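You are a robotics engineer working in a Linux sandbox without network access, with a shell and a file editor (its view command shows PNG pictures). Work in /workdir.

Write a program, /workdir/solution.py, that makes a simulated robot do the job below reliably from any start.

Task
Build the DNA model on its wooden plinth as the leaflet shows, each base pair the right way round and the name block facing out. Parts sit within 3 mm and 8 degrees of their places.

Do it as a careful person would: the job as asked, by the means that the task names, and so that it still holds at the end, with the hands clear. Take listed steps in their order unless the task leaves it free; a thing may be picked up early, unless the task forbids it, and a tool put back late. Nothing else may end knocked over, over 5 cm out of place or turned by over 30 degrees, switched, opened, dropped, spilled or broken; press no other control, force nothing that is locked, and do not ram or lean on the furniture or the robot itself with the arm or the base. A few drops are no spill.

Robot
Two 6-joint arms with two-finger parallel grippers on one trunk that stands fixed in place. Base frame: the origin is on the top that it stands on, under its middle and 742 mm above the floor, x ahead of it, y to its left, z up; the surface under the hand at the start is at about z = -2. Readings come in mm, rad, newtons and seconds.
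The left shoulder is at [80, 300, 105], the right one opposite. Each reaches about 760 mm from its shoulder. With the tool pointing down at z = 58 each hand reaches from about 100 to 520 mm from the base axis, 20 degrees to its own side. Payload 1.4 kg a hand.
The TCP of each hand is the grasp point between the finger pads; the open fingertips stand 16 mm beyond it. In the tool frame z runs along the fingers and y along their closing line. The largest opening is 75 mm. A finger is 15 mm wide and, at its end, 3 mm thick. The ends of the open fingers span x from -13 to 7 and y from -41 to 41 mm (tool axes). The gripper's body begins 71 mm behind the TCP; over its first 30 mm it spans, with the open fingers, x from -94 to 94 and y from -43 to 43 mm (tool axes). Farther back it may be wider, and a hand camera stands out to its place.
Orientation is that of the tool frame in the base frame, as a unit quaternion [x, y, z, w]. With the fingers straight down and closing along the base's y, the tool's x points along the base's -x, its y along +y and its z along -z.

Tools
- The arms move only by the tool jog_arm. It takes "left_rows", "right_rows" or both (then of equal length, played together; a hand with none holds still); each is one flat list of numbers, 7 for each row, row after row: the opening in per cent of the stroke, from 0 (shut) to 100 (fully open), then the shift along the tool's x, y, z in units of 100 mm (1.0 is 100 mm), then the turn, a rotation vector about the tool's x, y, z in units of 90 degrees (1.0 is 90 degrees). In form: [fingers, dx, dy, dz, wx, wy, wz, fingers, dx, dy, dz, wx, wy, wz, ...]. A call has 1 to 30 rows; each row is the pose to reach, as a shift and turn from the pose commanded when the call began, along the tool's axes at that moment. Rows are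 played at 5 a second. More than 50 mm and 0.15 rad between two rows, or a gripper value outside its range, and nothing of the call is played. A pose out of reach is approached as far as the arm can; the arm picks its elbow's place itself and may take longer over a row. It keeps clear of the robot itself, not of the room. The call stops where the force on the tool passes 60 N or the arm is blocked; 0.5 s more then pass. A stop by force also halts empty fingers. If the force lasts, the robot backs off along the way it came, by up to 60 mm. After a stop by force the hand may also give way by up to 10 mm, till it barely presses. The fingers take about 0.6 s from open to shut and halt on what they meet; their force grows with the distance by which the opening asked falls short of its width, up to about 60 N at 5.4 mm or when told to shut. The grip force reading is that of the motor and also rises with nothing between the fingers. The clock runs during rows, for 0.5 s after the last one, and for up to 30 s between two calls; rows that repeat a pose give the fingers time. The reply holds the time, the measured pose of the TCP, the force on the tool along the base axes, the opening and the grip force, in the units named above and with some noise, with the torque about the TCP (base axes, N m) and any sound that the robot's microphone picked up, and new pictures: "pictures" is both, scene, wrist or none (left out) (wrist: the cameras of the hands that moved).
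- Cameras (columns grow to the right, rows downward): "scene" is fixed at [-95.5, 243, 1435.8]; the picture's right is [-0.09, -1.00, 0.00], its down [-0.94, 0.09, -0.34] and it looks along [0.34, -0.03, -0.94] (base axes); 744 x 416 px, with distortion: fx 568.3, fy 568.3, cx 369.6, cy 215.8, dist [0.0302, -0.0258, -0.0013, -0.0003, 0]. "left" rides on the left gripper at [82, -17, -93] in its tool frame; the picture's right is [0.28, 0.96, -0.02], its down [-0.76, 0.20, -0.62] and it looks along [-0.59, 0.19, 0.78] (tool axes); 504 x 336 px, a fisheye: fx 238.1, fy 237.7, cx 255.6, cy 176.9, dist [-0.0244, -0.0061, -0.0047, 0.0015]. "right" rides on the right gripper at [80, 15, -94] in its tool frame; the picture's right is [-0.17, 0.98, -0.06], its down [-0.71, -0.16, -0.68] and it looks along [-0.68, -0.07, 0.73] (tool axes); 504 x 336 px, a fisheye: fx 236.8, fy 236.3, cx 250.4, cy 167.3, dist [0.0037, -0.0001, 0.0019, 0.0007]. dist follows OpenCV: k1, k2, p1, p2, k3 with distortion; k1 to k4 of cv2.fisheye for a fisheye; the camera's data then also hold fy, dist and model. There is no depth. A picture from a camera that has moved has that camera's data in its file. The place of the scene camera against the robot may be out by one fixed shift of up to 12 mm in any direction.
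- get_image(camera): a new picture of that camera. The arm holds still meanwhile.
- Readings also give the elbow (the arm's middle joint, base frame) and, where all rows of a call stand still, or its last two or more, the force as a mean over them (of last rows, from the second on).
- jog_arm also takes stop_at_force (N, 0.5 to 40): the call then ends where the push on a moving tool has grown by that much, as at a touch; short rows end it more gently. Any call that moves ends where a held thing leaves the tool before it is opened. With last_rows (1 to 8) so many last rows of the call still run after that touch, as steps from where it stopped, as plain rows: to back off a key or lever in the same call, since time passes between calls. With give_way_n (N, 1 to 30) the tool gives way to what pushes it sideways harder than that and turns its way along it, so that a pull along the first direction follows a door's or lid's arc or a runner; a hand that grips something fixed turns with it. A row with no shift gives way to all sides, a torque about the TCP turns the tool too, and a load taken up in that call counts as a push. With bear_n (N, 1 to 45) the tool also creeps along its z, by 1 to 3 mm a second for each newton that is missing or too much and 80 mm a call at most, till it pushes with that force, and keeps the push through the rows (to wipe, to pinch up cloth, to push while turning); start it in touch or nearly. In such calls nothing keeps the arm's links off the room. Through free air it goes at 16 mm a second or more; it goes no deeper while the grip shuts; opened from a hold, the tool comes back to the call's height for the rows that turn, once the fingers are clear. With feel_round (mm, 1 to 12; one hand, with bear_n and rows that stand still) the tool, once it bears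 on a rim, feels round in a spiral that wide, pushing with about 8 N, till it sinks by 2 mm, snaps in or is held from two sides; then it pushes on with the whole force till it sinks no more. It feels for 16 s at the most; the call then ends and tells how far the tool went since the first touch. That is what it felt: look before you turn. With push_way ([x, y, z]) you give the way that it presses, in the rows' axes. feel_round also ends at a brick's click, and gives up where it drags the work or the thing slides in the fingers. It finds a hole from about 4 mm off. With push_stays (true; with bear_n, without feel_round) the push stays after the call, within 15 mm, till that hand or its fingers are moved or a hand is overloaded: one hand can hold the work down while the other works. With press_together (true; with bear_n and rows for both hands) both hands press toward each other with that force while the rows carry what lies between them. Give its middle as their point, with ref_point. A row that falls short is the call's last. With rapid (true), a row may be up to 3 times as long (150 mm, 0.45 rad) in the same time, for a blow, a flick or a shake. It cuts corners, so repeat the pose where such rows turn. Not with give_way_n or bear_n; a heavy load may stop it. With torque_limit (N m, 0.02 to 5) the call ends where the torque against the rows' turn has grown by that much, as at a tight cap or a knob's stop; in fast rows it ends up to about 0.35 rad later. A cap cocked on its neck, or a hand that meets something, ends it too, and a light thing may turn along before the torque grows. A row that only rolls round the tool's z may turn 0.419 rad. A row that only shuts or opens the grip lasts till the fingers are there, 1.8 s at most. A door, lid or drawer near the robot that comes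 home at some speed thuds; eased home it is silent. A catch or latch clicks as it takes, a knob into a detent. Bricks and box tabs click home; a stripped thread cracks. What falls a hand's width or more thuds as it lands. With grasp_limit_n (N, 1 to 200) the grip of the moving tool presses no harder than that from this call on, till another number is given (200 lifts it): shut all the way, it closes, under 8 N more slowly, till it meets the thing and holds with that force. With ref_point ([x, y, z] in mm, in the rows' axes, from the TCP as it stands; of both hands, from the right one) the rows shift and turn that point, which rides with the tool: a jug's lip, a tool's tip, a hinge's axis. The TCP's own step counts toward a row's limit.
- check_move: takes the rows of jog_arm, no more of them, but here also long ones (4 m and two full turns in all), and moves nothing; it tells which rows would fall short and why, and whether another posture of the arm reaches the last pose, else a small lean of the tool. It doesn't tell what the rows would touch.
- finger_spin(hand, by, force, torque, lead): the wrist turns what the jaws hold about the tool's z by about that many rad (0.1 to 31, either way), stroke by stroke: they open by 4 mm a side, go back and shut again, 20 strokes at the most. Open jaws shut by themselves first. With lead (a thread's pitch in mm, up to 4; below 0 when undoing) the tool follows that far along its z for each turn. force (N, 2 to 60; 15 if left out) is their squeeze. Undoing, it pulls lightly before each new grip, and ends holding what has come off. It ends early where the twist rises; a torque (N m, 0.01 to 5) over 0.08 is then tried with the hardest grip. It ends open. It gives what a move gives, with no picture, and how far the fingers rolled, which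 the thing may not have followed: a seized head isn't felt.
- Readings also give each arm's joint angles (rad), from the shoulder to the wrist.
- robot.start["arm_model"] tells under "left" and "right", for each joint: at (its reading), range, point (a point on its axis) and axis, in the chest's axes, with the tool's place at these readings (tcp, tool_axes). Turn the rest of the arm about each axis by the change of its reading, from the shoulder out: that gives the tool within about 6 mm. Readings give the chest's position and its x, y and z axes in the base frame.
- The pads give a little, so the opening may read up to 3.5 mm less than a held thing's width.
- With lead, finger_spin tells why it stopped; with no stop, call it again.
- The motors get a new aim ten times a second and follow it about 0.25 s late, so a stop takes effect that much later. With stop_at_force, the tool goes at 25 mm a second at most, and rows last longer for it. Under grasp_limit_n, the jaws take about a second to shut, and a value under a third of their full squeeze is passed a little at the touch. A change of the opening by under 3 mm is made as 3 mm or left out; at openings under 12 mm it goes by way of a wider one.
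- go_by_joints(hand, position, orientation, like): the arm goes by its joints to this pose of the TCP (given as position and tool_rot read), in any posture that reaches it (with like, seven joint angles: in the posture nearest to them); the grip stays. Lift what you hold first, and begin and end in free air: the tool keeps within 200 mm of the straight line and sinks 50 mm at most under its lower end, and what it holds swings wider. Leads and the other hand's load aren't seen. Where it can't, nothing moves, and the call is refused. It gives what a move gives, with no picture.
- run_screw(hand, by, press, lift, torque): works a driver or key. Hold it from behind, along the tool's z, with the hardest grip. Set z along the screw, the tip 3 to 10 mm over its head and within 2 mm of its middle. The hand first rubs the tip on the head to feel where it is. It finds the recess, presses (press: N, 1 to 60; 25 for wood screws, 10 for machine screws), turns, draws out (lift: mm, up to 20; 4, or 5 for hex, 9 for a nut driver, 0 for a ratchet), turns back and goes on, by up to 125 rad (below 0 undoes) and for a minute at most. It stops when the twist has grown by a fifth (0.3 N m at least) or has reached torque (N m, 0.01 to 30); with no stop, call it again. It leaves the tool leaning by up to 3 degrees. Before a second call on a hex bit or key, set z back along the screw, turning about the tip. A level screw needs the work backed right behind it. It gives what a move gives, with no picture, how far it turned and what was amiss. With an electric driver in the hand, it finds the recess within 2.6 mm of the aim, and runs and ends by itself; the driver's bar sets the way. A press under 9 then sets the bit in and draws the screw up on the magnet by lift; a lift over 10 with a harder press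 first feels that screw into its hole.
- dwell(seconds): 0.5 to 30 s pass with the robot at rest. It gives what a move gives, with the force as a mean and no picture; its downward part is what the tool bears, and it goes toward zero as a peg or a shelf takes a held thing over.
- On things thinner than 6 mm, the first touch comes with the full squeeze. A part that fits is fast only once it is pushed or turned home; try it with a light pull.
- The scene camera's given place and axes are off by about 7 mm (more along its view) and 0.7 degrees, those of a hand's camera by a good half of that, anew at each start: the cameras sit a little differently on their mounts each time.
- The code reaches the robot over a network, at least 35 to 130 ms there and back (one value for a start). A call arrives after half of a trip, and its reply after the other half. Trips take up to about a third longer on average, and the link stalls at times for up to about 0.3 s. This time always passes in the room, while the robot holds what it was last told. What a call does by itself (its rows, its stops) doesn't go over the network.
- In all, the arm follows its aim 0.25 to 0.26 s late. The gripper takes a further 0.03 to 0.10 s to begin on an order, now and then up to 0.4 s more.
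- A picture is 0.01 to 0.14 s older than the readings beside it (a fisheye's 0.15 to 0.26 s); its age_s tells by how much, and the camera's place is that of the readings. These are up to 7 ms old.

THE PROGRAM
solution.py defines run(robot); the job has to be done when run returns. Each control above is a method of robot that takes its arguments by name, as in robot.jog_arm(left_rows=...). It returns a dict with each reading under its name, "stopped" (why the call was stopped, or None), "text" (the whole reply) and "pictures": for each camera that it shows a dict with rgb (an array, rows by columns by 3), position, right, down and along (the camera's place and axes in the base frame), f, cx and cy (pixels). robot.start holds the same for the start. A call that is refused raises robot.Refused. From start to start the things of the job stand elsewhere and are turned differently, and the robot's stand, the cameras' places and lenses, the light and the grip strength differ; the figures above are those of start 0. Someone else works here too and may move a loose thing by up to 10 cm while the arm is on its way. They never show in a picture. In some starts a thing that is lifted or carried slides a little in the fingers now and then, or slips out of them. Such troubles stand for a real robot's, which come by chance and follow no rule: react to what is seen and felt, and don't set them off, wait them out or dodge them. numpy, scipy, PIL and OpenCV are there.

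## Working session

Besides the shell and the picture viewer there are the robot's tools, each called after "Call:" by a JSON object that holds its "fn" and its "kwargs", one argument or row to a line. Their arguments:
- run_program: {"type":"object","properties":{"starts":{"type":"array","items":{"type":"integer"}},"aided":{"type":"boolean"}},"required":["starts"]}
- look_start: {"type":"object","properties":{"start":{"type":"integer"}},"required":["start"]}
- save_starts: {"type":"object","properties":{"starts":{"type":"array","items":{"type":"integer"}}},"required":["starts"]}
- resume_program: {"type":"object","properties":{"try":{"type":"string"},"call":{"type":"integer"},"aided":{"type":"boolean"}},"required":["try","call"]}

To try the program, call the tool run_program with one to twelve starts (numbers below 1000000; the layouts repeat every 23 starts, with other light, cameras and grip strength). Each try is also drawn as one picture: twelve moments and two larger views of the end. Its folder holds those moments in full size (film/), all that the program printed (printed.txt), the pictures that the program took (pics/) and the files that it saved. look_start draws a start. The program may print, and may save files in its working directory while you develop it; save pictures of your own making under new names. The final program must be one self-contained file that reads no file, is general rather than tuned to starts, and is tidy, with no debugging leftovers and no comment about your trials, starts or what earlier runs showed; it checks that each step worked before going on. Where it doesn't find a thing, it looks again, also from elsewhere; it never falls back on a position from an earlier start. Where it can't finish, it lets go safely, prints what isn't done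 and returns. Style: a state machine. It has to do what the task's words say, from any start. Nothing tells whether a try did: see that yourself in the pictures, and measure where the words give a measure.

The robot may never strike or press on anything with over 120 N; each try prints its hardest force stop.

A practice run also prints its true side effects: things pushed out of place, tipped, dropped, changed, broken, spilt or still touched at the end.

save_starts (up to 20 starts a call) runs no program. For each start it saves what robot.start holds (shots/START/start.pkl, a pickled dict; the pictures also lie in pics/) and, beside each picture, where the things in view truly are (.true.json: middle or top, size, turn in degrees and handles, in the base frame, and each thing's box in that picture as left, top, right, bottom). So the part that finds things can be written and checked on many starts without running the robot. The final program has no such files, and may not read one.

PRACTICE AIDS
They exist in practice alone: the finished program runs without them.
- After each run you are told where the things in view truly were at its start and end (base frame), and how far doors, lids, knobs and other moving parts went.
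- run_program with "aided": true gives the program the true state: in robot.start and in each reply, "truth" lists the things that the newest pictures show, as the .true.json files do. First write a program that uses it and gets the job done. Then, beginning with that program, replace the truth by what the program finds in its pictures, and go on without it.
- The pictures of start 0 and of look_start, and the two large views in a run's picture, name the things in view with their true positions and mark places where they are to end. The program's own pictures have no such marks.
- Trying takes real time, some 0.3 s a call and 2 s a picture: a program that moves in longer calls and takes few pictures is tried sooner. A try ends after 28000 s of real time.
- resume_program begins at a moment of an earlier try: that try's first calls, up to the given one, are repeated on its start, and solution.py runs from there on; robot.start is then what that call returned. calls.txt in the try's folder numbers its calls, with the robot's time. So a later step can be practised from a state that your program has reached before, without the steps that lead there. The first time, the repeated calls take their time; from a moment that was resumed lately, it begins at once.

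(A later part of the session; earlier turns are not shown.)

```bash
cd /workdir && cat src/j_leaflet.py src/k_room.py
```

```text
# ---------------------------------------------------------------------------
# What takes several pictures to find: the leaflet's board and the pale name block
# ---------------------------------------------------------------------------

BOARD_LEAN = 30 * DEG
BOARD = Shape([(np.array(rectangle(0, 190, -200, 200, 0) + rectangle(143, 150, -200, 200, 250)), WHITE)])
# Its coloured drawings, to the left of its middle and up its slope.
DRAWINGS = np.array([(152, 216), (74, 209), (-2, 206), (-75, 202), (-150, 198), (154, 117), (78, 115),
                     (2, 115), (-75, 114), (-151, 112), (157, 29), (78, 25), (-16, 36), (-131, 48)])


def colourfulness(rgb):
    return (5.3 - 6 * rgb.min(-1) / np.maximum(rgb.max(-1), 0.05)).clip(0, 1)


def find_leaflet(world, looks):
    """The board's pose and size that put colour on its drawings and none beside them."""
    side = np.r_[DRAWINGS[:, 0], DRAWINGS[:, 0] + 39, DRAWINGS[:, 0] - 39]
    slope = np.tile(DRAWINGS[:, 1], 3)
    probes = np.c_[slope * np.sin(BOARD_LEAN), side, slope * np.cos(BOARD_LEAN)]
    weights = np.repeat([1.0, -0.5, -0.5], len(DRAWINGS)) / len(DRAWINGS)
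    corner, cell, counts = np.array([300, -620, world.floor]), 8.0, np.array([80, 155, 30])
    cells = corner + cell * np.indices(counts).reshape(3, counts[0], -1).transpose(1, 2, 0)
    colour, views = 0.0, 1.0
    for look in looks:
        seen, rgb = look.sample(cells)
        colour, views = colour + seen * colourfulness(rgb), views + seen
    colour = (colour / views).reshape(counts)

    chance = np.random.default_rng(0)
    guesses = chance.uniform((380, -400, -0.45, 0.9), (700, 400, 0.45, 1.2), (60000, 4))
    for reach in (8, 5, 3, 0):
        T = poses(about(2, guesses[:, 2]), np.c_[guesses[:, :2], np.full(len(guesses), corner[2])])
        places = (apply(T, probes * guesses[:, 3, None, None]) - corner) / cell
        scores = map_coordinates(colour, places.transpose(2, 0, 1), order=1) @ weights
        best = np.argsort(-scores)[:60]
        found = (T[best[0]], guesses[best[0], 3], scores[best[0]])
        guesses = np.repeat(guesses[best], 50, axis=0)
        guesses += chance.normal(size=guesses.shape) * reach * (1, 1, 0.005, 0.004)
    return found


def block_guesses(world, looks):
    """The places where edges like those of the name block's top show best, and how well."""
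    cell, size = 1.5, world.size
    corner = np.array([0, -850, world.floor + BLOCK.shape.high[2] * size])
    cells = corner + cell * np.indices((480, 1130, 1))[..., 0].transpose(1, 2, 0)
    edges, views = np.zeros(cells.shape[:2], complex), np.full(cells.shape[:2], 0.7)
    for look in looks:
        middle = (look.camera()[:2, 3] - corner[:2]) / cell
        near = tuple(slice(max(int(m - 340), 0), int(m + 340)) for m in middle)
        seen, rgb = look.sample(cells[near])
        shade = np.log(cv2.GaussianBlur(rgb.mean(2), (0, 0), 0.7).clip(0.05))
        slope = cv2.Sobel(shade, -1, 0, 1) / 8 + 1j * cv2.Sobel(shade, -1, 1, 0) / 8
        pale = cv2.erode((1 - colourfulness(rgb)) * (shade > -1.4), np.ones((5, 5), np.uint8))
        edges[near] += seen * pale * slope ** 2 / (np.abs(slope) ** 2 + 0.05 ** 2)
        views[near] += seen
    edges /= views
    half = BLOCK.shape.high[:2] * size
    offsets = cell * (np.indices((65, 65)).transpose(1, 2, 0) - 32)
    best, best_yaw = np.zeros(views.shape), np.zeros(views.shape)
    for yaw in np.arange(0, 180, 4) * DEG:
        outside, score = np.abs(offsets @ about(2, yaw)[:2, :2]) - half, 1.0
        along = (edges * np.exp(-2j * yaw)).real.astype(np.float32)
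        for axis, evidence in enumerate((along, -along)):
            line = np.exp(-(outside[..., axis] / 1.5) ** 2)
            edge = line * (outside[..., 1 - axis] < -1)
            blank = line * (np.abs(outside[..., 1 - axis] - 9) < 4) + 0.1 * (outside.max(2) < -4.5)
            shown = cv2.filter2D(evidence.clip(0), -1, edge / edge.sum() - blank / blank.sum())
            score = score * np.sqrt(shown.clip(0))
        best, best_yaw = np.maximum(best, score), np.where(score > best, yaw, best_yaw)
    best *= world.is_open(cells[..., :2].reshape(-1, 2)).reshape(best.shape)
    for _ in range(6):
        peak = np.unravel_index(best.argmax(), best.shape)
        yield shift(*cells[peak][:2], world.floor) @ turn(z=best_yaw[peak]), best[peak]
        best[np.linalg.norm(cells - cells[peak], axis=2) < 14] = 0.0


def find_block(world, looks, ruled_out):
    """The name block's pose, or None."""
    found, best = None, 0.035
    loose = np.diag(spread((1.5, 1.5, 0.5), (0.2, 0.2, 2)) ** 2)
    for guess, score in block_guesses(world, looks):
        if any(np.linalg.norm(guess[:2, 3] - place) < 8 for place in ruled_out):
            continue
        fits = [Fit(look.picture, [(BLOCK.shape, inverse(look.camera()) @ guess, world.size), *look.seen_scene],
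                    0, look.camera()[2, :3], loose) for look in looks]
        score *= sum((fit.quality - 0.4) * fit.count for fit in fits) / (30 + sum(fit.count for fit in fits))
        DEBUG("block guess", guess[:2, 3], score)
        if score > best:
            found, best = guess, score
    return found


# The strokes of the name on the block, in half millimetres.
NAME = ([(8, 1), (8, 18), (16, 18), (21, 13), (21, 6), (16, 1), (8, 1)], [(27, 18), (27, 1), (39, 18), (39, 1)],
        [(45, 18), (53, 1), (61, 18)], [(48, 12), (58, 12)])


def lettering(look, block):
    """The long side (-1 or 1) that the block turns to the camera, and whether the name is on it.

    The answer is None where the picture leaves a doubt.
    """
    def strokes(shade, blur):
        shade = cv2.GaussianBlur(shade.astype(np.float32), (0, 0), blur)
        return shade - cv2.blur(shade, (13, 1))

    eye = apply(inverse(block.pose()), look.hand.camera.pose()[:3, 3])
    side = np.sign(eye[1])
    x, z = np.meshgrid(-side * np.arange(-22, 22, 0.5), np.arange(18.5, 3.5, -0.5))
    pixels, shown = look.shown(block, np.c_[x.ravel(), np.full(x.size, side * BLOCK.shape.high[1]), z.ravel()])
    face = strokes(np.log(look.picture.sample(pixels.reshape(*x.shape, 2)).mean(2).clip(0.02)), 1.2)
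    name = strokes(cv2.polylines(np.ones((20, 70)), [np.array(line) for line in NAME], False, 0, 2), 1.9)
    match = (cv2.matchTemplate(face, name, cv2.TM_CCOEFF_NORMED).clip(0)
             * cv2.matchTemplate(face, name, cv2.TM_CCOEFF)).max() / (name ** 2).sum()
    plain_to_see = shown.mean() > 0.8 and abs(eye[1]) * 190 ** 2 > 0.25 * np.linalg.norm(eye) ** 3
    DEBUG("lettering", side, float(match), shown.mean(), eye)
    return side, True if match > 0.15 else False if match < 0.05 and plain_to_see else None


def slot_in(look, cap):
    """The turn of the slot in the cap's underside, and how well a dark slot matches the picture."""
    T, size = inverse(look.hand.camera.pose()) @ cap.pose(), look.world.size
    grid = np.mgrid[-26:26.1:0.5, -26:26.1:0.5, 0:1][..., 0].transpose(1, 2, 0)
    shade = look.picture.sample(look.picture.pixels(apply(T, grid * size))).mean(2)
    shade = cv2.GaussianBlur(shade.astype(float), (0, 0), 1.2)
    face = grid[26:-26, 26:-26]
    disc = (np.linalg.norm(face, axis=2) < 12.5) / (np.linalg.norm(face, axis=2) < 12.5).sum()
    variance = cv2.filter2D(shade ** 2, -1, disc) - cv2.filter2D(shade, -1, disc) ** 2
    matches = {}
    for yaw in np.arange(-90, 90, 2) * DEG:
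        outside = ((np.abs(face @ about(2, yaw))[..., :2] - (8.3, 5.4)).max(2) / 0.8).clip(-1, 1)
        pattern = outside - (outside * disc).sum()
        match = cv2.filter2D(shade, -1, pattern * disc) / np.sqrt((pattern ** 2 * disc).sum() * (variance + 1e-5))
        matches[yaw] = match[26:-26, 26:-26].max()
    return max(matches.items(), key=lambda item: item[1])


# ---------------------------------------------------------------------------
# Room to move
# ---------------------------------------------------------------------------


def string(start, end, radius, count):
    """Balls (x, y, z, radius) from one point to another; the points may be arrays of points."""
    shares = np.linspace(0, 1, count)[:, None]
    points = np.asarray(start, float)[..., None, :] * (1 - shares) + np.asarray(end)[..., None, :] * shares
    return np.concatenate([points, np.full(points.shape[:-1] + (1,), float(radius))], -1)


MAST = Shape([(lathe((50, 0), (50, 50), (44, 85), (30, 112)), BLACK), (rod((-8, 0, 100), (-155, 0, 600), 27), BLACK)])
ARM_FOOT = Shape([(box(-42, 42, -106, 106, 0, 64), BLACK), (lathe((50, 0), (60, 110), (54, 150), (30, 170)), BLACK)])
WHOLE_HELIX = Shape([(lathe((66, PLINTH_HUB), (66, 235)), PURPLE)])
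GRIPPER_BODY = np.vstack([string((x, -33, -80), (x, 33, -80), 19, 4) for x in (-14, -34, -54, -74)]
                         + [string((-44, 0, -110), (-44, 0, -166), 38, 3)])


def hand_beads(hand, gap, spacing):
    """Balls that cover the gripper and its camera, in the jaws' frame."""
    camera = hand.camera.local[:3, 3]
    return np.vstack([GRIPPER_BODY, string((-10, 0, -118), camera - 12 * UP, 14, 5),
                      np.r_[camera + (6, 0, -10), 25]]
                     + [FINGERS[side].beads(spacing) + (0, side * gap / 2, 0, 0) for side in FINGERS])


def carried(T, beads):
    radii = np.broadcast_to(beads[:, 3:], T.shape[:-2] + (len(beads), 1))
    return np.concatenate([apply(T, beads[:, :3]), radii], -1)


def arm_beads(hand, postures, riders):
    """Balls that cover the arm in each posture, with those that ride on its jaws."""
    T, points, axes = hand.chain(postures)
    _, shoulder, elbow, wrist, centre, _ = np.moveaxis(points, -2, 0)
    along = unit(wrist - elbow)
    crook = elbow + 14 * along + 58 * np.cross(along, axes[..., 2, :])
    return np.concatenate([string(0.35 * shoulder + 0.65 * elbow, elbow, 50, 4), string(crook, wrist, 44, 9),
                           string(wrist, centre - 45 * axes[..., 4, :], 40, 3), carried(T, riders)], -2)


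class Room:
    """All that one hand has to keep clear of."""

    def __init__(self, world, hand, ignore=None, other_at_rest=False, model_built=False):
        self.hand, self.floor = hand, world.floor
        self.things = [(part.shape, part.pose(), world.size) for part in world.parts
                       if part is not ignore and part.parent is not hand.jaws]
        self.trunk = [(MAST, np.eye(4), 1.0)] + [(ARM_FOOT, shift(*each.arm.kin.base[:2]), 1.0) for each in world.hands]
        if world.leaflet:
            self.things.append((BOARD, world.leaflet[0] @ shift(-10), world.leaflet[1]))
        if model_built and world.plinth:
            self.things.append((WHOLE_HELIX, world.plinth.pose(), world.size))
        self.peak = max((world.top_of(part)[:3, 3] for part in world.parts
                         if part.parent is world.plinth and part.kind is not BLOCK),
                        key=lambda top: top[2], default=-99 * UP)
        other = world.other(hand)
        self.other = arm_beads(other, other.rest if other_at_rest else other.arm.read,
                               hand_beads(other, other.arm.gap, 40))

    def clearance(self, beads, enough, things=None):
        """For each row of balls, the least gap to the other arm or any thing, up to what is enough."""
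        least = np.full(len(beads), float(enough))
        rows, flat = np.repeat(np.arange(len(beads)), beads.shape[1]), beads.reshape(-1, 4)
        low, high = (flat[:, :3] - flat[:, 3:]).min(0), (flat[:, :3] + flat[:, 3:]).max(0)
        for shape, T, size in things or self.things + self.trunk:
            if np.linalg.norm(T[:3, 3] - T[:3, 3].clip(low, high)) > shape.reach * size + enough:
                continue
            local = apply(inverse(T), flat[:, :3]) / size
            outside = np.linalg.norm(local - local.clip(shape.low, shape.high), axis=1)
            near = np.flatnonzero(outside * size - flat[:, 3] < least[rows])
            if len(near):
                gaps = np.maximum(shape.distance(local[near]), outside[near] - 1e3 * (outside[near] == 0))
                np.minimum.at(least, rows[near], gaps * size - flat[near, 3])
        gaps = (cdist(flat[:, :3], self.other[:, :3]) - self.other[:, 3]).min(1) - flat[:, 3]
        return np.minimum(least, gaps.reshape(beads.shape[:2]).min(1) - 25)

    def headroom(self, beads):
        return (beads[..., 2] - beads[..., 3]).min(-1) - self.floor

    def berth(self, beads):
        """The gap to a wide column round the helix, which the least touch may topple."""
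        outside = np.linalg.norm(beads[..., :2] - self.peak[:2], axis=-1) - 88
        return (np.maximum(outside, beads[..., 2] - self.peak[2]) - beads[..., 3]).min(-1)

    def gaps(self, postures, riders, enough):
        """For each posture: the clearance, the height over any part that may lie unseen, and the berth."""
        beads = arm_beads(self.hand, postures, riders)
        return np.c_[self.clearance(beads, enough), self.headroom(beads) - 22, self.berth(beads)]


class Route:
    """Seeks a smooth way for an arm to a goal posture.

    A way is a Bezier curve in bearing, radius, height and the share of the hand's turn.
    """

    LOWEST, HIGHEST = (-2.4, 20, 0, 0), (2.4, 680, 520, 1)

    def __init__(self, room, goal, riders, margin):
        self.room, self.hand, self.riders, self.margin = room, room.hand, riders, margin
        self.ends = np.array([self.hand.arm.aim, goal])
        jaws = self.hand.chain(self.ends)[0]
        x, y = (jaws[:, :2, 3] - self.hand.arm.kin.base[:2]).T
        self.start, self.end = np.c_[np.arctan2(y, x), np.hypot(x, y), jaws[:, 2, 3], (0, 1)]
        self.attitude, change = jaws[0, :3, :3], jaws[1, :3, :3] @ jaws[0, :3, :3].T
        by_joints = np.diff(self.ends[:, 0] - self.ends[:, 5])[0]
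        yaw = np.arctan2(change[1, 0] - change[0, 1], change[0, 0] + change[1, 1])
        self.yaw = by_joints + wrap(yaw - by_joints)
        self.tilt = rotation_vector(about(2, -self.yaw) @ change)
        self.gaps_at_ends = room.gaps(self.ends, riders, self.margin)

    def curve(self, handles):
        """Points along a curve at even distances, and those distances."""
        t = np.linspace(0, 1, 100)[:, None]
        fine = ((1 - t) ** 3 * self.start + t ** 3 * self.end
                + 3 * t * (1 - t) * ((1 - t) * handles[0] + t * handles[1]))
        steps = np.diff(fine, axis=0) * (1, 1, 1, 100 * (abs(self.yaw) + np.linalg.norm(self.tilt)))
        steps[:, 0] *= fine[1:, 1]
        gone = np.r_[0, np.cumsum(np.linalg.norm(steps, axis=1) + 1e-6)]
        marks = np.linspace(0, gone[-1], int(gone[-1] / 15) + 2)
        return np.array([np.interp(marks, gone, column) for column in fine.T]), marks

    def postures(self, bearing, radius, z, share):
        kin = self.hand.arm.kin
        R = about(2, self.yaw * share) @ Rotation.from_rotvec(np.outer(share, self.tilt)).as_matrix()
        p = np.c_[kin.base[0] + radius * np.cos(bearing), kin.base[1] + radius * np.sin(bearing), z]
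        return self.hand.posture_for(poses(R @ self.attitude, p))[0].clip(
            np.minimum(kin.low + 0.04, self.ends.min(0)), np.maximum(kin.high - 0.04, self.ends.max(0)))

    def weigh(self, handles, to_beat):
        """A way's cost, whether it is safe, and its postures. Short, low and roomy ways are cheap."""
        points, marks = self.curve(handles)
        cost = marks[-1] * (1 + points[2].mean() / 200)
        if cost > to_beat:
            return np.inf, False, None
        postures = self.postures(*points)
        if np.abs(np.diff(postures, axis=0)).max() > 0.5 or postures[:, 2].min() < 0.1:
            return np.inf, False, None
        from_ends = np.array([marks, marks[::-1]])[..., None]
        wanted = (self.gaps_at_ends[:, None] + from_ends * (0.3, 0.3, 0.1)).min(0).clip(None, self.margin)
        lack = (wanted - self.room.gaps(postures, self.riders, self.margin)).clip(0)
        return cost + (lack ** 2).sum(0) @ (10, 10, 2), (lack <= 1 + 0.3 * wanted.clip(0))[:, :2].all(), postures

    def find(self, chance):
        """The postures of the best way found, or None."""
        handles = self.start + np.c_[[1 / 3, 2 / 3]] * (self.end - self.start)
        least, safe, postures = self.weigh(handles, np.inf)
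        for trial in range(700):
            if safe and trial >= 90:
                break
            stir = chance.normal(0, (0.2, 70, 60, 0.4), (2, 4))
            if trial < 30 or (trial % 2 and not safe):
                detour = stir + (0, chance.normal(-50, 160), chance.exponential(150), 0)
                tried = self.start + np.sort(chance.uniform(-0.4, 1.4, (2, 1)).clip(0, 1), 0) * (self.end - self.start)
                tried += chance.uniform() * detour
            else:
                tried = handles + chance.uniform(0.1, 0.7) * stir
            tried = tried.clip(self.LOWEST, self.HIGHEST)
            outcome = self.weigh(tried, least if safe else np.inf)
            if (not outcome[1], outcome[0]) < (not safe, least):
                handles, (least, safe, postures) = tried, outcome
        DEBUG("route", trial, np.r_[self.gaps_at_ends[:, 2], self.room.gaps(postures, self.riders, 18).min(0)].round()) if postures is not None and (trial > 90 or self.room.gaps(postures, self.riders, 18)[:, 2].min() < min(16, *self.gaps_at_ends[:, 2]) - 8) else 0
        return [*postures[1:-1], self.ends[1]] if safe else None
```

```bash
cd /workdir && cat src/l_plan.py src/m_skills.py
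```

```text
# ---------------------------------------------------------------------------
# Choosing the part, the hand and the grip
# ---------------------------------------------------------------------------

LEANS = np.arange(-45, 46, 5) * DEG
JAW_PLAY, MOST_ROLL = 13.0, 1.93
PICK_HOVER, SEAT_HOVER = 34.0, 18.0


def grips_of(kind, size):
    """The jaws' poses on a part, for each of its turns and each lean about the closing line."""
    turns = about(2, np.array(list(kind.grips))[:, None] * DEG)
    grips = poses(turns @ DOWN[:3, :3] @ about(1, LEANS), np.zeros(3)) @ shift(z=-12)
    lowest = apply(grips, FINGERS[1].corners[:8])[..., 2].min(-1)
    grips[..., 2, 3] += kind.tip_height * size - lowest
    return grips


def sized(T, size):
    return pose(T, T[:3, 3] * size)


def seat_of(world, step):
    """Where a step's part has to go on the model as it truly stands, eased toward its ideal place."""
    place = world.plinth.pose() @ sized(step.place, world.size)
    if step.under is None:
        return place
    seat = step.under.part.pose() @ sized(inverse(step.under.place) @ step.place, world.size)
    play = spread((0.6, 0.6, 0), (0, 0, 1))
    return seat @ from_twist((0.5 * to_twist(inverse(seat) @ place)).clip(-play, play))


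class Move:
    """A hand takes a part with a grip, to a step's seat or else to a spot on the table."""

    def __init__(self, hand, part, grip, width, twin_turn, step=None, spot=None):
        self.hand, self.part, self.grip, self.width = hand, part, grip, width
        self.twin_turn, self.step, self.spot = twin_turn, step, spot
        self.attempts = 0


class Planner:
    """Weighs the ways to get on with a step. Costs are arrays over a part's grips."""

    RELAY_COST = 5.0

    def __init__(self, world):
        self.world = world

    def costs(self, hand, kind, place, rise, hover, **room):
        """What it costs to have the open jaws on a part at a place, from rise up to hover above it."""
        size, room = self.world.size, Room(self.world, hand, other_at_rest=True, **room)
        places = np.array([shift(z=z) @ place for z in (2.0, rise, hover)])[:, None, None]
        postures, leans = hand.reach(places, grips_of(kind, size))
        costs = (leans[1] / (2 * DEG)) ** 2 + (leans[2] / (15 * DEG)) ** 2
        costs += (LEANS / DEG / (20 if kind is BLOCK else 35)) ** 2
        costs += 0.2 * postures[1, ..., 5] ** 2 + 2 * (1.1 - postures[1, ..., 2]).clip(0)
        costs += 5 * hand.bad_luck(places[1] @ grips_of(kind, size))
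        costs[(leans[:2].max(0) > 14.5 * DEG) | (np.abs(postures[..., 5]).max(0) > MOST_ROLL)] = np.inf
        for row, width in enumerate(kind.grips.values()):
            able = np.flatnonzero(costs[row] < np.inf)
            if len(able):
                beads = arm_beads(hand, postures[::2, row, able].reshape(-1, 6),
                                  hand_beads(hand, width * size + JAW_PLAY, 7))
                # The robot guards its trunk by itself, so a grip close to it is worth asking for.
                to_trunk = room.clearance(beads, 18, room.trunk).reshape(2, -1).min(0)
                beads[..., 3] += 5 * (beads[..., 3] > 0)
                gap = room.clearance(beads, 7, room.things).reshape(2, -1).min(0)
                blocked = (gap < 1.5) | (to_trunk < -12) | (room.headroom(beads[:len(able)]) < 1.0)
                costs[row, able] += np.where(blocked, np.inf, (7 - gap) / 3 + (18 - to_trunk) / 6)
        return costs

    def pick_costs(self, hand, part, place=None, **room):
        place = part.pose() if place is None else place
        return self.costs(hand, part.kind, place, 0.0, PICK_HOVER, ignore=part, **room)

    @staticmethod
    def twins(kind):
        """By how many of its grips' turns a part may be turned without it mattering."""
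        turns = np.array(list(kind.grips)) * DEG
        return np.flatnonzero(np.abs(wrap(turns, kind.fit_symmetry)) < 0.01)

    def join(self, hand, part, pick, put, **goal):
        """The cost and the move for the best grip, given the costs at its two ends."""
        kind, twins = part.kind, self.twins(part.kind)
        costs = np.array([pick + np.roll(put, twin, axis=0) for twin in twins])
        twin, row, lean = np.unravel_index(costs.argmin(), costs.shape)
        width = list(kind.grips.values())[row] * self.world.size
        return costs.min(), Move(hand, part, grips_of(kind, self.world.size)[row, lean], width,
                                 list(kind.grips)[twins[twin]] * DEG, **goal)

    def hemmed_in(self):
        """The loose parts that no hand could take once the helix stands."""
        world = self.world
        return [part for part in world.parts if part.parent is world.table and part.kind.grips
                and not any(self.pick_costs(hand, part, model_built=True).min() < 6 for hand in world.hands)]

    def spots(self, part, hands):
        """Free poses for a part on the table, the best for these hands first."""
        world = self.world
        places = np.mgrid[120:560:20, -700:701:20].reshape(2, -1).T
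        reach = cdist(places, [hand.arm.kin.base[:2] for hand in hands])
        fit = (world.is_table(places) & (np.abs(reach - 350) < 190).all(1)
               & (np.linalg.norm(places - world.plinth.pose()[:2, 3], axis=1) > 140))
        places, yaws = np.c_[places[fit], np.full(fit.sum(), world.floor)], np.arange(0, 360, 30) * DEG
        spots = poses(about(2, yaws), places[:, None]).reshape(-1, 4, 4)
        beads = np.vstack([part.shape.beads(14) * world.size, (0, 0, 8, 22)])
        gap = Room(world, hands[0], part, other_at_rest=True).clearance(carried(spots, beads), 25)
        costs = np.repeat((((reach[fit] - 350) / 100) ** 2).sum(1), len(yaws)) - gap / 5
        costs += np.linalg.norm(spots[:, :3, 3] - part.pose()[:3, 3], axis=1) / 300
        costs += np.random.default_rng(part.relays).exponential(1.5, len(costs))
        return [spots[k] for k in np.argsort(costs) if gap[k] > 8]

    def relay(self, part, picks, seats):
        """The best move to a spot from which the part can be taken on; picks and seats are by hand."""
        options = [(np.inf, None)]
        routes = sorted(((picks[a].min() + seats[b].min(), a, b) for a in picks for b in seats),
                        key=lambda route: route[0])
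        for least, first, second in routes:
            if least + 1 >= min(option[0] for option in options):
                break
            for count, spot in enumerate(self.spots(part, (first, second))[:120]):
                onward = self.pick_costs(second, part, spot, model_built=True)
                cost, move = self.join(first, part, picks[first], self.pick_costs(first, part, spot), spot=spot)
                options.append((cost + self.join(second, part, onward, seats[second])[0], move))
                if min(option[0] for option in options) < least + 0.5 + count / 6:
                    break
        return min(options, key=lambda option: option[0])

    def refuge(self, hand, part):
        """A spot where a hand can stand the part that it holds."""
        room, fingers = Room(self.world, hand), hand_beads(hand, hand.arm.gap + JAW_PLAY, 7)
        for spot in self.spots(part, [hand])[:400]:
            postures, leans = hand.reach(np.array([spot, shift(z=PICK_HOVER) @ spot]), inverse(part.local))
            if (leans.max() < 4 * DEG and np.abs(postures[:, 5]).max() < MOST_ROLL
                    and room.clearance(arm_beads(hand, postures, fingers), 16).min() > 15):
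                return spot
        raise Setback("there is no free spot for the %s" % part.kind.name)

    def thumb(self, step, part, force):
        """The move that presses the top of a part with a finger's outer face."""
        options = []
        ends = np.array([self.world.top_of(part, above) for above in (-6, PICK_HOVER)])
        for hand in self.world.hands:
            arm, room = hand.arm, Room(self.world, hand, part, other_at_rest=True)
            for side, yaw in itertools.product(FINGERS, np.arange(0, 360, 10) * DEG):
                grip = turn(z=yaw) @ DOWN @ turn(x=side * 80 * DEG) @ shift(3, -5 * side, -3)
                postures, leans = hand.reach(ends, grip)
                strain = arm.bearing_down(postures[0], force)
                if leans.max() > DEG or arm.kin.slack(postures[0] + strain) < 0.05:
                    continue
                beads = arm_beads(hand, postures, hand_beads(hand, 0.0, 7))
                gap = min(room.clearance(beads[:, beads[0, :, 3] > 0], 25).min(), room.headroom(beads).min(),
                          4 * room.clearance(beads, 8).min())
                if gap > 5:
                    reach = np.linalg.norm(ends[0, :2, 3] - arm.kin.base[:2])
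                    cost = reach / 30 + 3 * postures[0, 5] ** 2 + 15 * np.linalg.norm(strain) - gap
                    cost += 20 * max(-0.5 - postures[0, 1], 0)
                    options.append((cost + 10 * hand.bad_luck(ends[0] @ grip), Move(hand, part, grip, 0.0, 0.0, step)))
        if not options:
            raise Setback("no hand can press the %s" % part.kind.name)
        DEBUG("thumb", len(options), min(option[0] for option in options))
        return min(options, key=lambda option: option[0])[1]

    def clear_away(self, part):
        picks = {hand: self.pick_costs(hand, part) for hand in self.world.hands}
        return self.relay(part, picks, {hand: np.zeros_like(picks[hand]) for hand in picks})[1]

    def supply(self, step, parts):
        """The best move of one of the parts to the step's seat, or toward it; or None."""
        world, seat = self.world, seat_of(self.world, step)
        entry = step.entry * world.size
        seats = {hand: self.costs(hand, step.kind, seat, entry - 2, entry + SEAT_HOVER) for hand in world.hands}
        picks = {part: {hand: self.pick_costs(hand, part) for hand in world.hands} for part in parts}
        for part, hand in itertools.product(parts, world.hands):
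            picks[part][hand] += np.linalg.norm((part.pose() - seat)[:2, 3]) / 300 + 2 / (1 + part.sightings)
        best = min((self.join(hand, part, picks[part][hand], seats[hand], step=step)
                    for part in parts for hand in world.hands if part.turn_known),
                   key=lambda option: option[0], default=(np.inf, None))
        ideal = min(costs.min() for costs in seats.values())
        for part in sorted(parts, key=lambda part: min(costs.min() for costs in picks[part].values())):
            surcharge = self.RELAY_COST * (1 + 3 * part.relays)
            if ideal + min(costs.min() for costs in picks[part].values()) + surcharge + 2 < best[0]:
                cost, move = self.relay(part, picks[part], seats)
                if cost + surcharge < best[0]:
                    DEBUG("relay cost", cost, "direct", best[0], "ideal", ideal)
                    return move
        DEBUG("direct cost", best[0], "ideal", ideal)
        return best[1] if best[0] < np.inf else None


# ---------------------------------------------------------------------------
# Moving and looking
# ---------------------------------------------------------------------------


class Setback(Exception):
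    """A step did not work out; the state machine decides how to go on."""


def straight(A, B, step):
    """Poses from A to B, at most step mm or half as many degrees apart."""
    twist = to_twist(inverse(A) @ B)
    count = int(max(np.linalg.norm(twist[:3]), 2 * np.linalg.norm(twist[3:]) / DEG) / step) + 1
    return [A @ from_twist(twist * k / count) for k in range(1, count + 1)]


class Body:
    """The robot's two arms and eyes, working on the shared picture of the world."""

    def __init__(self, robot):
        self.world = World([Arm(robot, side) for side in ("left", "right")], robot.start)
        self.robot, self.hands, self.chance = robot, self.world.hands, np.random.default_rng(0)
        self.looks = [Look(self.world, hand, robot.start["pictures"][hand.arm.side]) for hand in self.hands]

    def sees(self, part):
        return part in self.looks[-1].fits

    def perform(self, scripts, look=False):
        rest = 1 if look else 0
        reply = play(self.robot, {hand.arm: script + script[-1:] * rest for hand, script in scripts.items()}, look)
        for hand in scripts:
            hand.follow()
        if reply["stopped"]:
            raise Setback("the arm was stopped: " + reply["stopped"])
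        for hand in scripts if look else ():
            if self.world.handled:
                self.world.belief.widen(self.world.handled, self.world.leeway(self.world.handled, 0.3, 0.3))
            self.looks = self.looks[-15:] + [Look(self.world, hand, reply["pictures"][hand.arm.side])]

    def riders(self, hand, gap):
        beads, load = hand_beads(hand, gap, 12), self.world.load_of(hand)
        if load:
            beads = np.vstack([beads, carried(load.local, load.shape.beads(12) * self.world.size)])
        return beads

    def set_out(self, hand, posture, opening=None, look=False, onward=()):
        """Goes to a posture if there is a clear way to it and on to further ones; tells whether it did."""
        arm = hand.arm
        if not arm.in_step:
            arm.get_in_step()
            hand.follow()
        opening = arm.opening if opening is None else opening
        goal = posture.clip(arm.kin.low + 0.03, arm.kin.high - 0.03)
        room, riders = Room(self.world, hand), self.riders(hand, max(opening, arm.gap))
        hand.bound_for = hand.chain([goal, *onward][-1])[0]
        for margin in (18, 30, 45):
            way = Route(room, goal, riders, margin).find(self.chance)
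            if way is None:
                break
            barred = arm.barred([*way, *onward], min(opening + 4, FULL_GAP))
            if not barred:
                stride = 28 if self.world.load_of(hand) else 38
                self.perform({hand: [(each, opening) for each in arm.paced(way, stride)]}, look)
                return True
            if barred == "goal":
                break
        return False

    def travel(self, hand, posture, opening=None, look=False):
        if not self.set_out(hand, posture, opening, look):
            raise Setback("there is no clear way for the %s arm" % hand.arm.side)

    def make_way_for(self, hand):
        """Sends every other hand to rest."""
        for other in self.hands:
            if other is not hand and np.abs(other.arm.aim - other.rest).max() > 0.05:
                self.travel(other, other.rest)

    def glide(self, hand, targets, grip, step, look=False, touching=False):
        """Takes a gripped frame straight through poses, making up for each joint's dead travel.

        In free air the way starts where the hand is. In touch it starts where the hand was bound
        for, so that the push does not build up from call to call.
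        """
        arm = hand.arm
        start = hand.bound_for if touching else hand.jaws.pose()
        way = [start @ inverse(grip)]
        for target in targets:
            way += straight(way[-1], target, step)
        dead = (arm.STICKING - hand.linkage.values[6:12]).clip(0)
        stray = (0.0 if touching else 0.5) * (arm.aim - arm.lag - arm.read)
        at, aim, heading, script = hand.posture_for(start)[0], arm.aim, arm.lag / arm.STICKING, []
        for posture in hand.reach(np.array(way[1:]), grip)[0]:
            change = posture - at
            moving = (np.abs(change) > 8e-4) | (change * heading > 0.6 * np.abs(change))
            aim = aim + moving * (change - stray + (np.sign(change) - heading) * dead)
            at, heading, stray = at + moving * change, np.where(moving, np.sign(change), heading), stray * ~moving
            script.append((aim.clip(arm.kin.low + 0.01, arm.kin.high - 0.01), arm.opening))
        hand.bound_for = hand.chain(at)[0]
        self.perform({hand: script}, look)

    def rise(self, hand, height, look=False):
        tips = shift(z=14)
        self.glide(hand, [shift(z=height) @ hand.jaws.pose() @ tips], inverse(tips), 8, look)

    def push(self, hand, forces):
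        """Adds these downward forces, one for each row, to the hand's push; the arm may ease off sooner."""
        arm = hand.arm
        play(self.robot, {arm: [(arm.aim + arm.bearing_down(arm.read, force), arm.opening) for force in forces]})
        hand.follow()

    def set_jaws(self, hand, opening, look=False):
        self.perform({hand: [(hand.arm.aim, opening)] * 3}, look)

    def put_down_here(self, hand):
        """Lowers the load until it rests on whatever is under it, and lets go."""
        load, before = self.world.load_of(hand), np.inf
        while self.world.floor + 1 < load.pose()[2, 3] < before - 2:
            before = load.pose()[2, 3]
            self.rise(hand, -7)
        self.set_jaws(hand, hand.arm.gap + JAW_PLAY)
        self.world.lose(load)
        self.rise(hand, PICK_HOVER)

    def view_merits(self, hand, cameras, points, normals, distance):
        """For each camera pose and point: how squarely and closely the point would show."""
        picture = Picture(self.robot.start["pictures"][hand.arm.side])
        sight = points - cameras[:, None, :3, 3]
        seen, far = sight @ cameras[:, :3, :3], np.linalg.norm(sight, axis=2)
        back = inverse(hand.camera.local)
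        fingers = [(FINGERS[side], back @ shift(y=side * FULL_GAP / 2), 1.0) for side in FINGERS]
        grid = np.indices(picture.size // 8).T * 8 + 4
        free = picture.inside(grid, 16) & (trace(fingers, picture.rays(grid.reshape(-1, 2)))[1] < 0).reshape(grid.shape[:2])
        free = cv2.erode(free.astype(np.float32), np.ones((5, 5), np.uint8))
        shown = cv2.remap(free, picture.pixels(seen).astype(np.float32) / 8 - 0.5, None, cv2.INTER_LINEAR)
        squareness = (-1.3 * (sight * normals).sum(2) / far).clip(0, 1)
        return shown * squareness * np.minimum(1.0, distance / far) ** 3

    def free_postures(self, hand, most_lean, most_sideways, count):
        """Postures, drawn at random, that hold the hand well clear of everything."""
        bearing, radius, z, lean, sideways, roll = self.chance.uniform(
            (-1.5, 130, 60, -0.2, -most_sideways, -1.6), (1.5, 540, 330, most_lean, most_sideways, 1.6),
            (count, 6)).T
        R = about(2, bearing) @ about(1, -lean) @ about(0, sideways) @ about(2, roll) @ DOWN[:3, :3]
        p = np.c_[hand.arm.kin.base[:2] + np.c_[radius * np.cos(bearing), radius * np.sin(bearing)], z]
        postures, slack = hand.posture_for(poses(R, p))
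        postures = postures[slack > 0.1]
        room = Room(self.world, hand, other_at_rest=True)
        return postures[(room.gaps(postures, hand_beads(hand, FULL_GAP, 40), 36) > (35, 18, 35)).all(1)]

    def view(self, points, normals, weights, distance):
        """Looks at points from where most of their weight shows; returns how well each did."""
        options = []
        for hand in self.hands:
            postures = self.free_postures(hand, 1.2, 0.5, 1500)
            merits = self.view_merits(hand, hand.chain(postures)[0] @ hand.camera.local, points, normals, distance)
            worth = merits @ weights / (20 + np.abs(postures - hand.arm.aim).sum(1))
            options += [(worth[k], hand, postures[k], merits[k]) for k in np.argsort(-worth)[:3]]
        for _, hand, posture, merits in sorted(options, key=lambda option: -option[0]):
            self.make_way_for(hand)
            if self.set_out(hand, posture, FULL_GAP, look=True):
                return merits
        raise Setback("there is no clear way to a place to look from")

    def present(self, hand, part):
        """Turns the underside of a held part to the other hand's camera, low over the table."""
        viewer = self.world.other(hand)
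        holds, views = self.free_postures(hand, 2.0, 1.4, 5000), self.free_postures(viewer, 1.5, 1.0, 2500)
        places = hand.chain(holds)[0] @ part.local
        low = (places[:, 2, 3] < 180) & (np.abs(places[:, 1, 3]) < 300) & self.world.is_table(places[:, :2, 3])
        holds, places = holds[low], places[low]
        cameras = viewer.chain(views)[0] @ viewer.camera.local
        worth = self.view_merits(viewer, cameras, places[:, :3, 3], -0.7 * places[:, :3, 2], 150) ** 2
        worth /= 100 + places[:, 2, 3]
        for view, hold in zip(*np.unravel_index(np.argsort(-worth, axis=None)[:3000], worth.shape)):
            own = arm_beads(hand, holds[hold], self.riders(hand, hand.arm.gap))
            other = arm_beads(viewer, views[view], self.riders(viewer, FULL_GAP))
            if ((cdist(own[:, :3], other[:, :3]) - own[:, 3:] - other[:, 3]).min() > 45
                    and self.set_out(hand, holds[hold])):
                self.travel(viewer, views[view], FULL_GAP, look=True)
                return
        raise Setback("the hands cannot meet to look under the %s" % part.kind.name)
```

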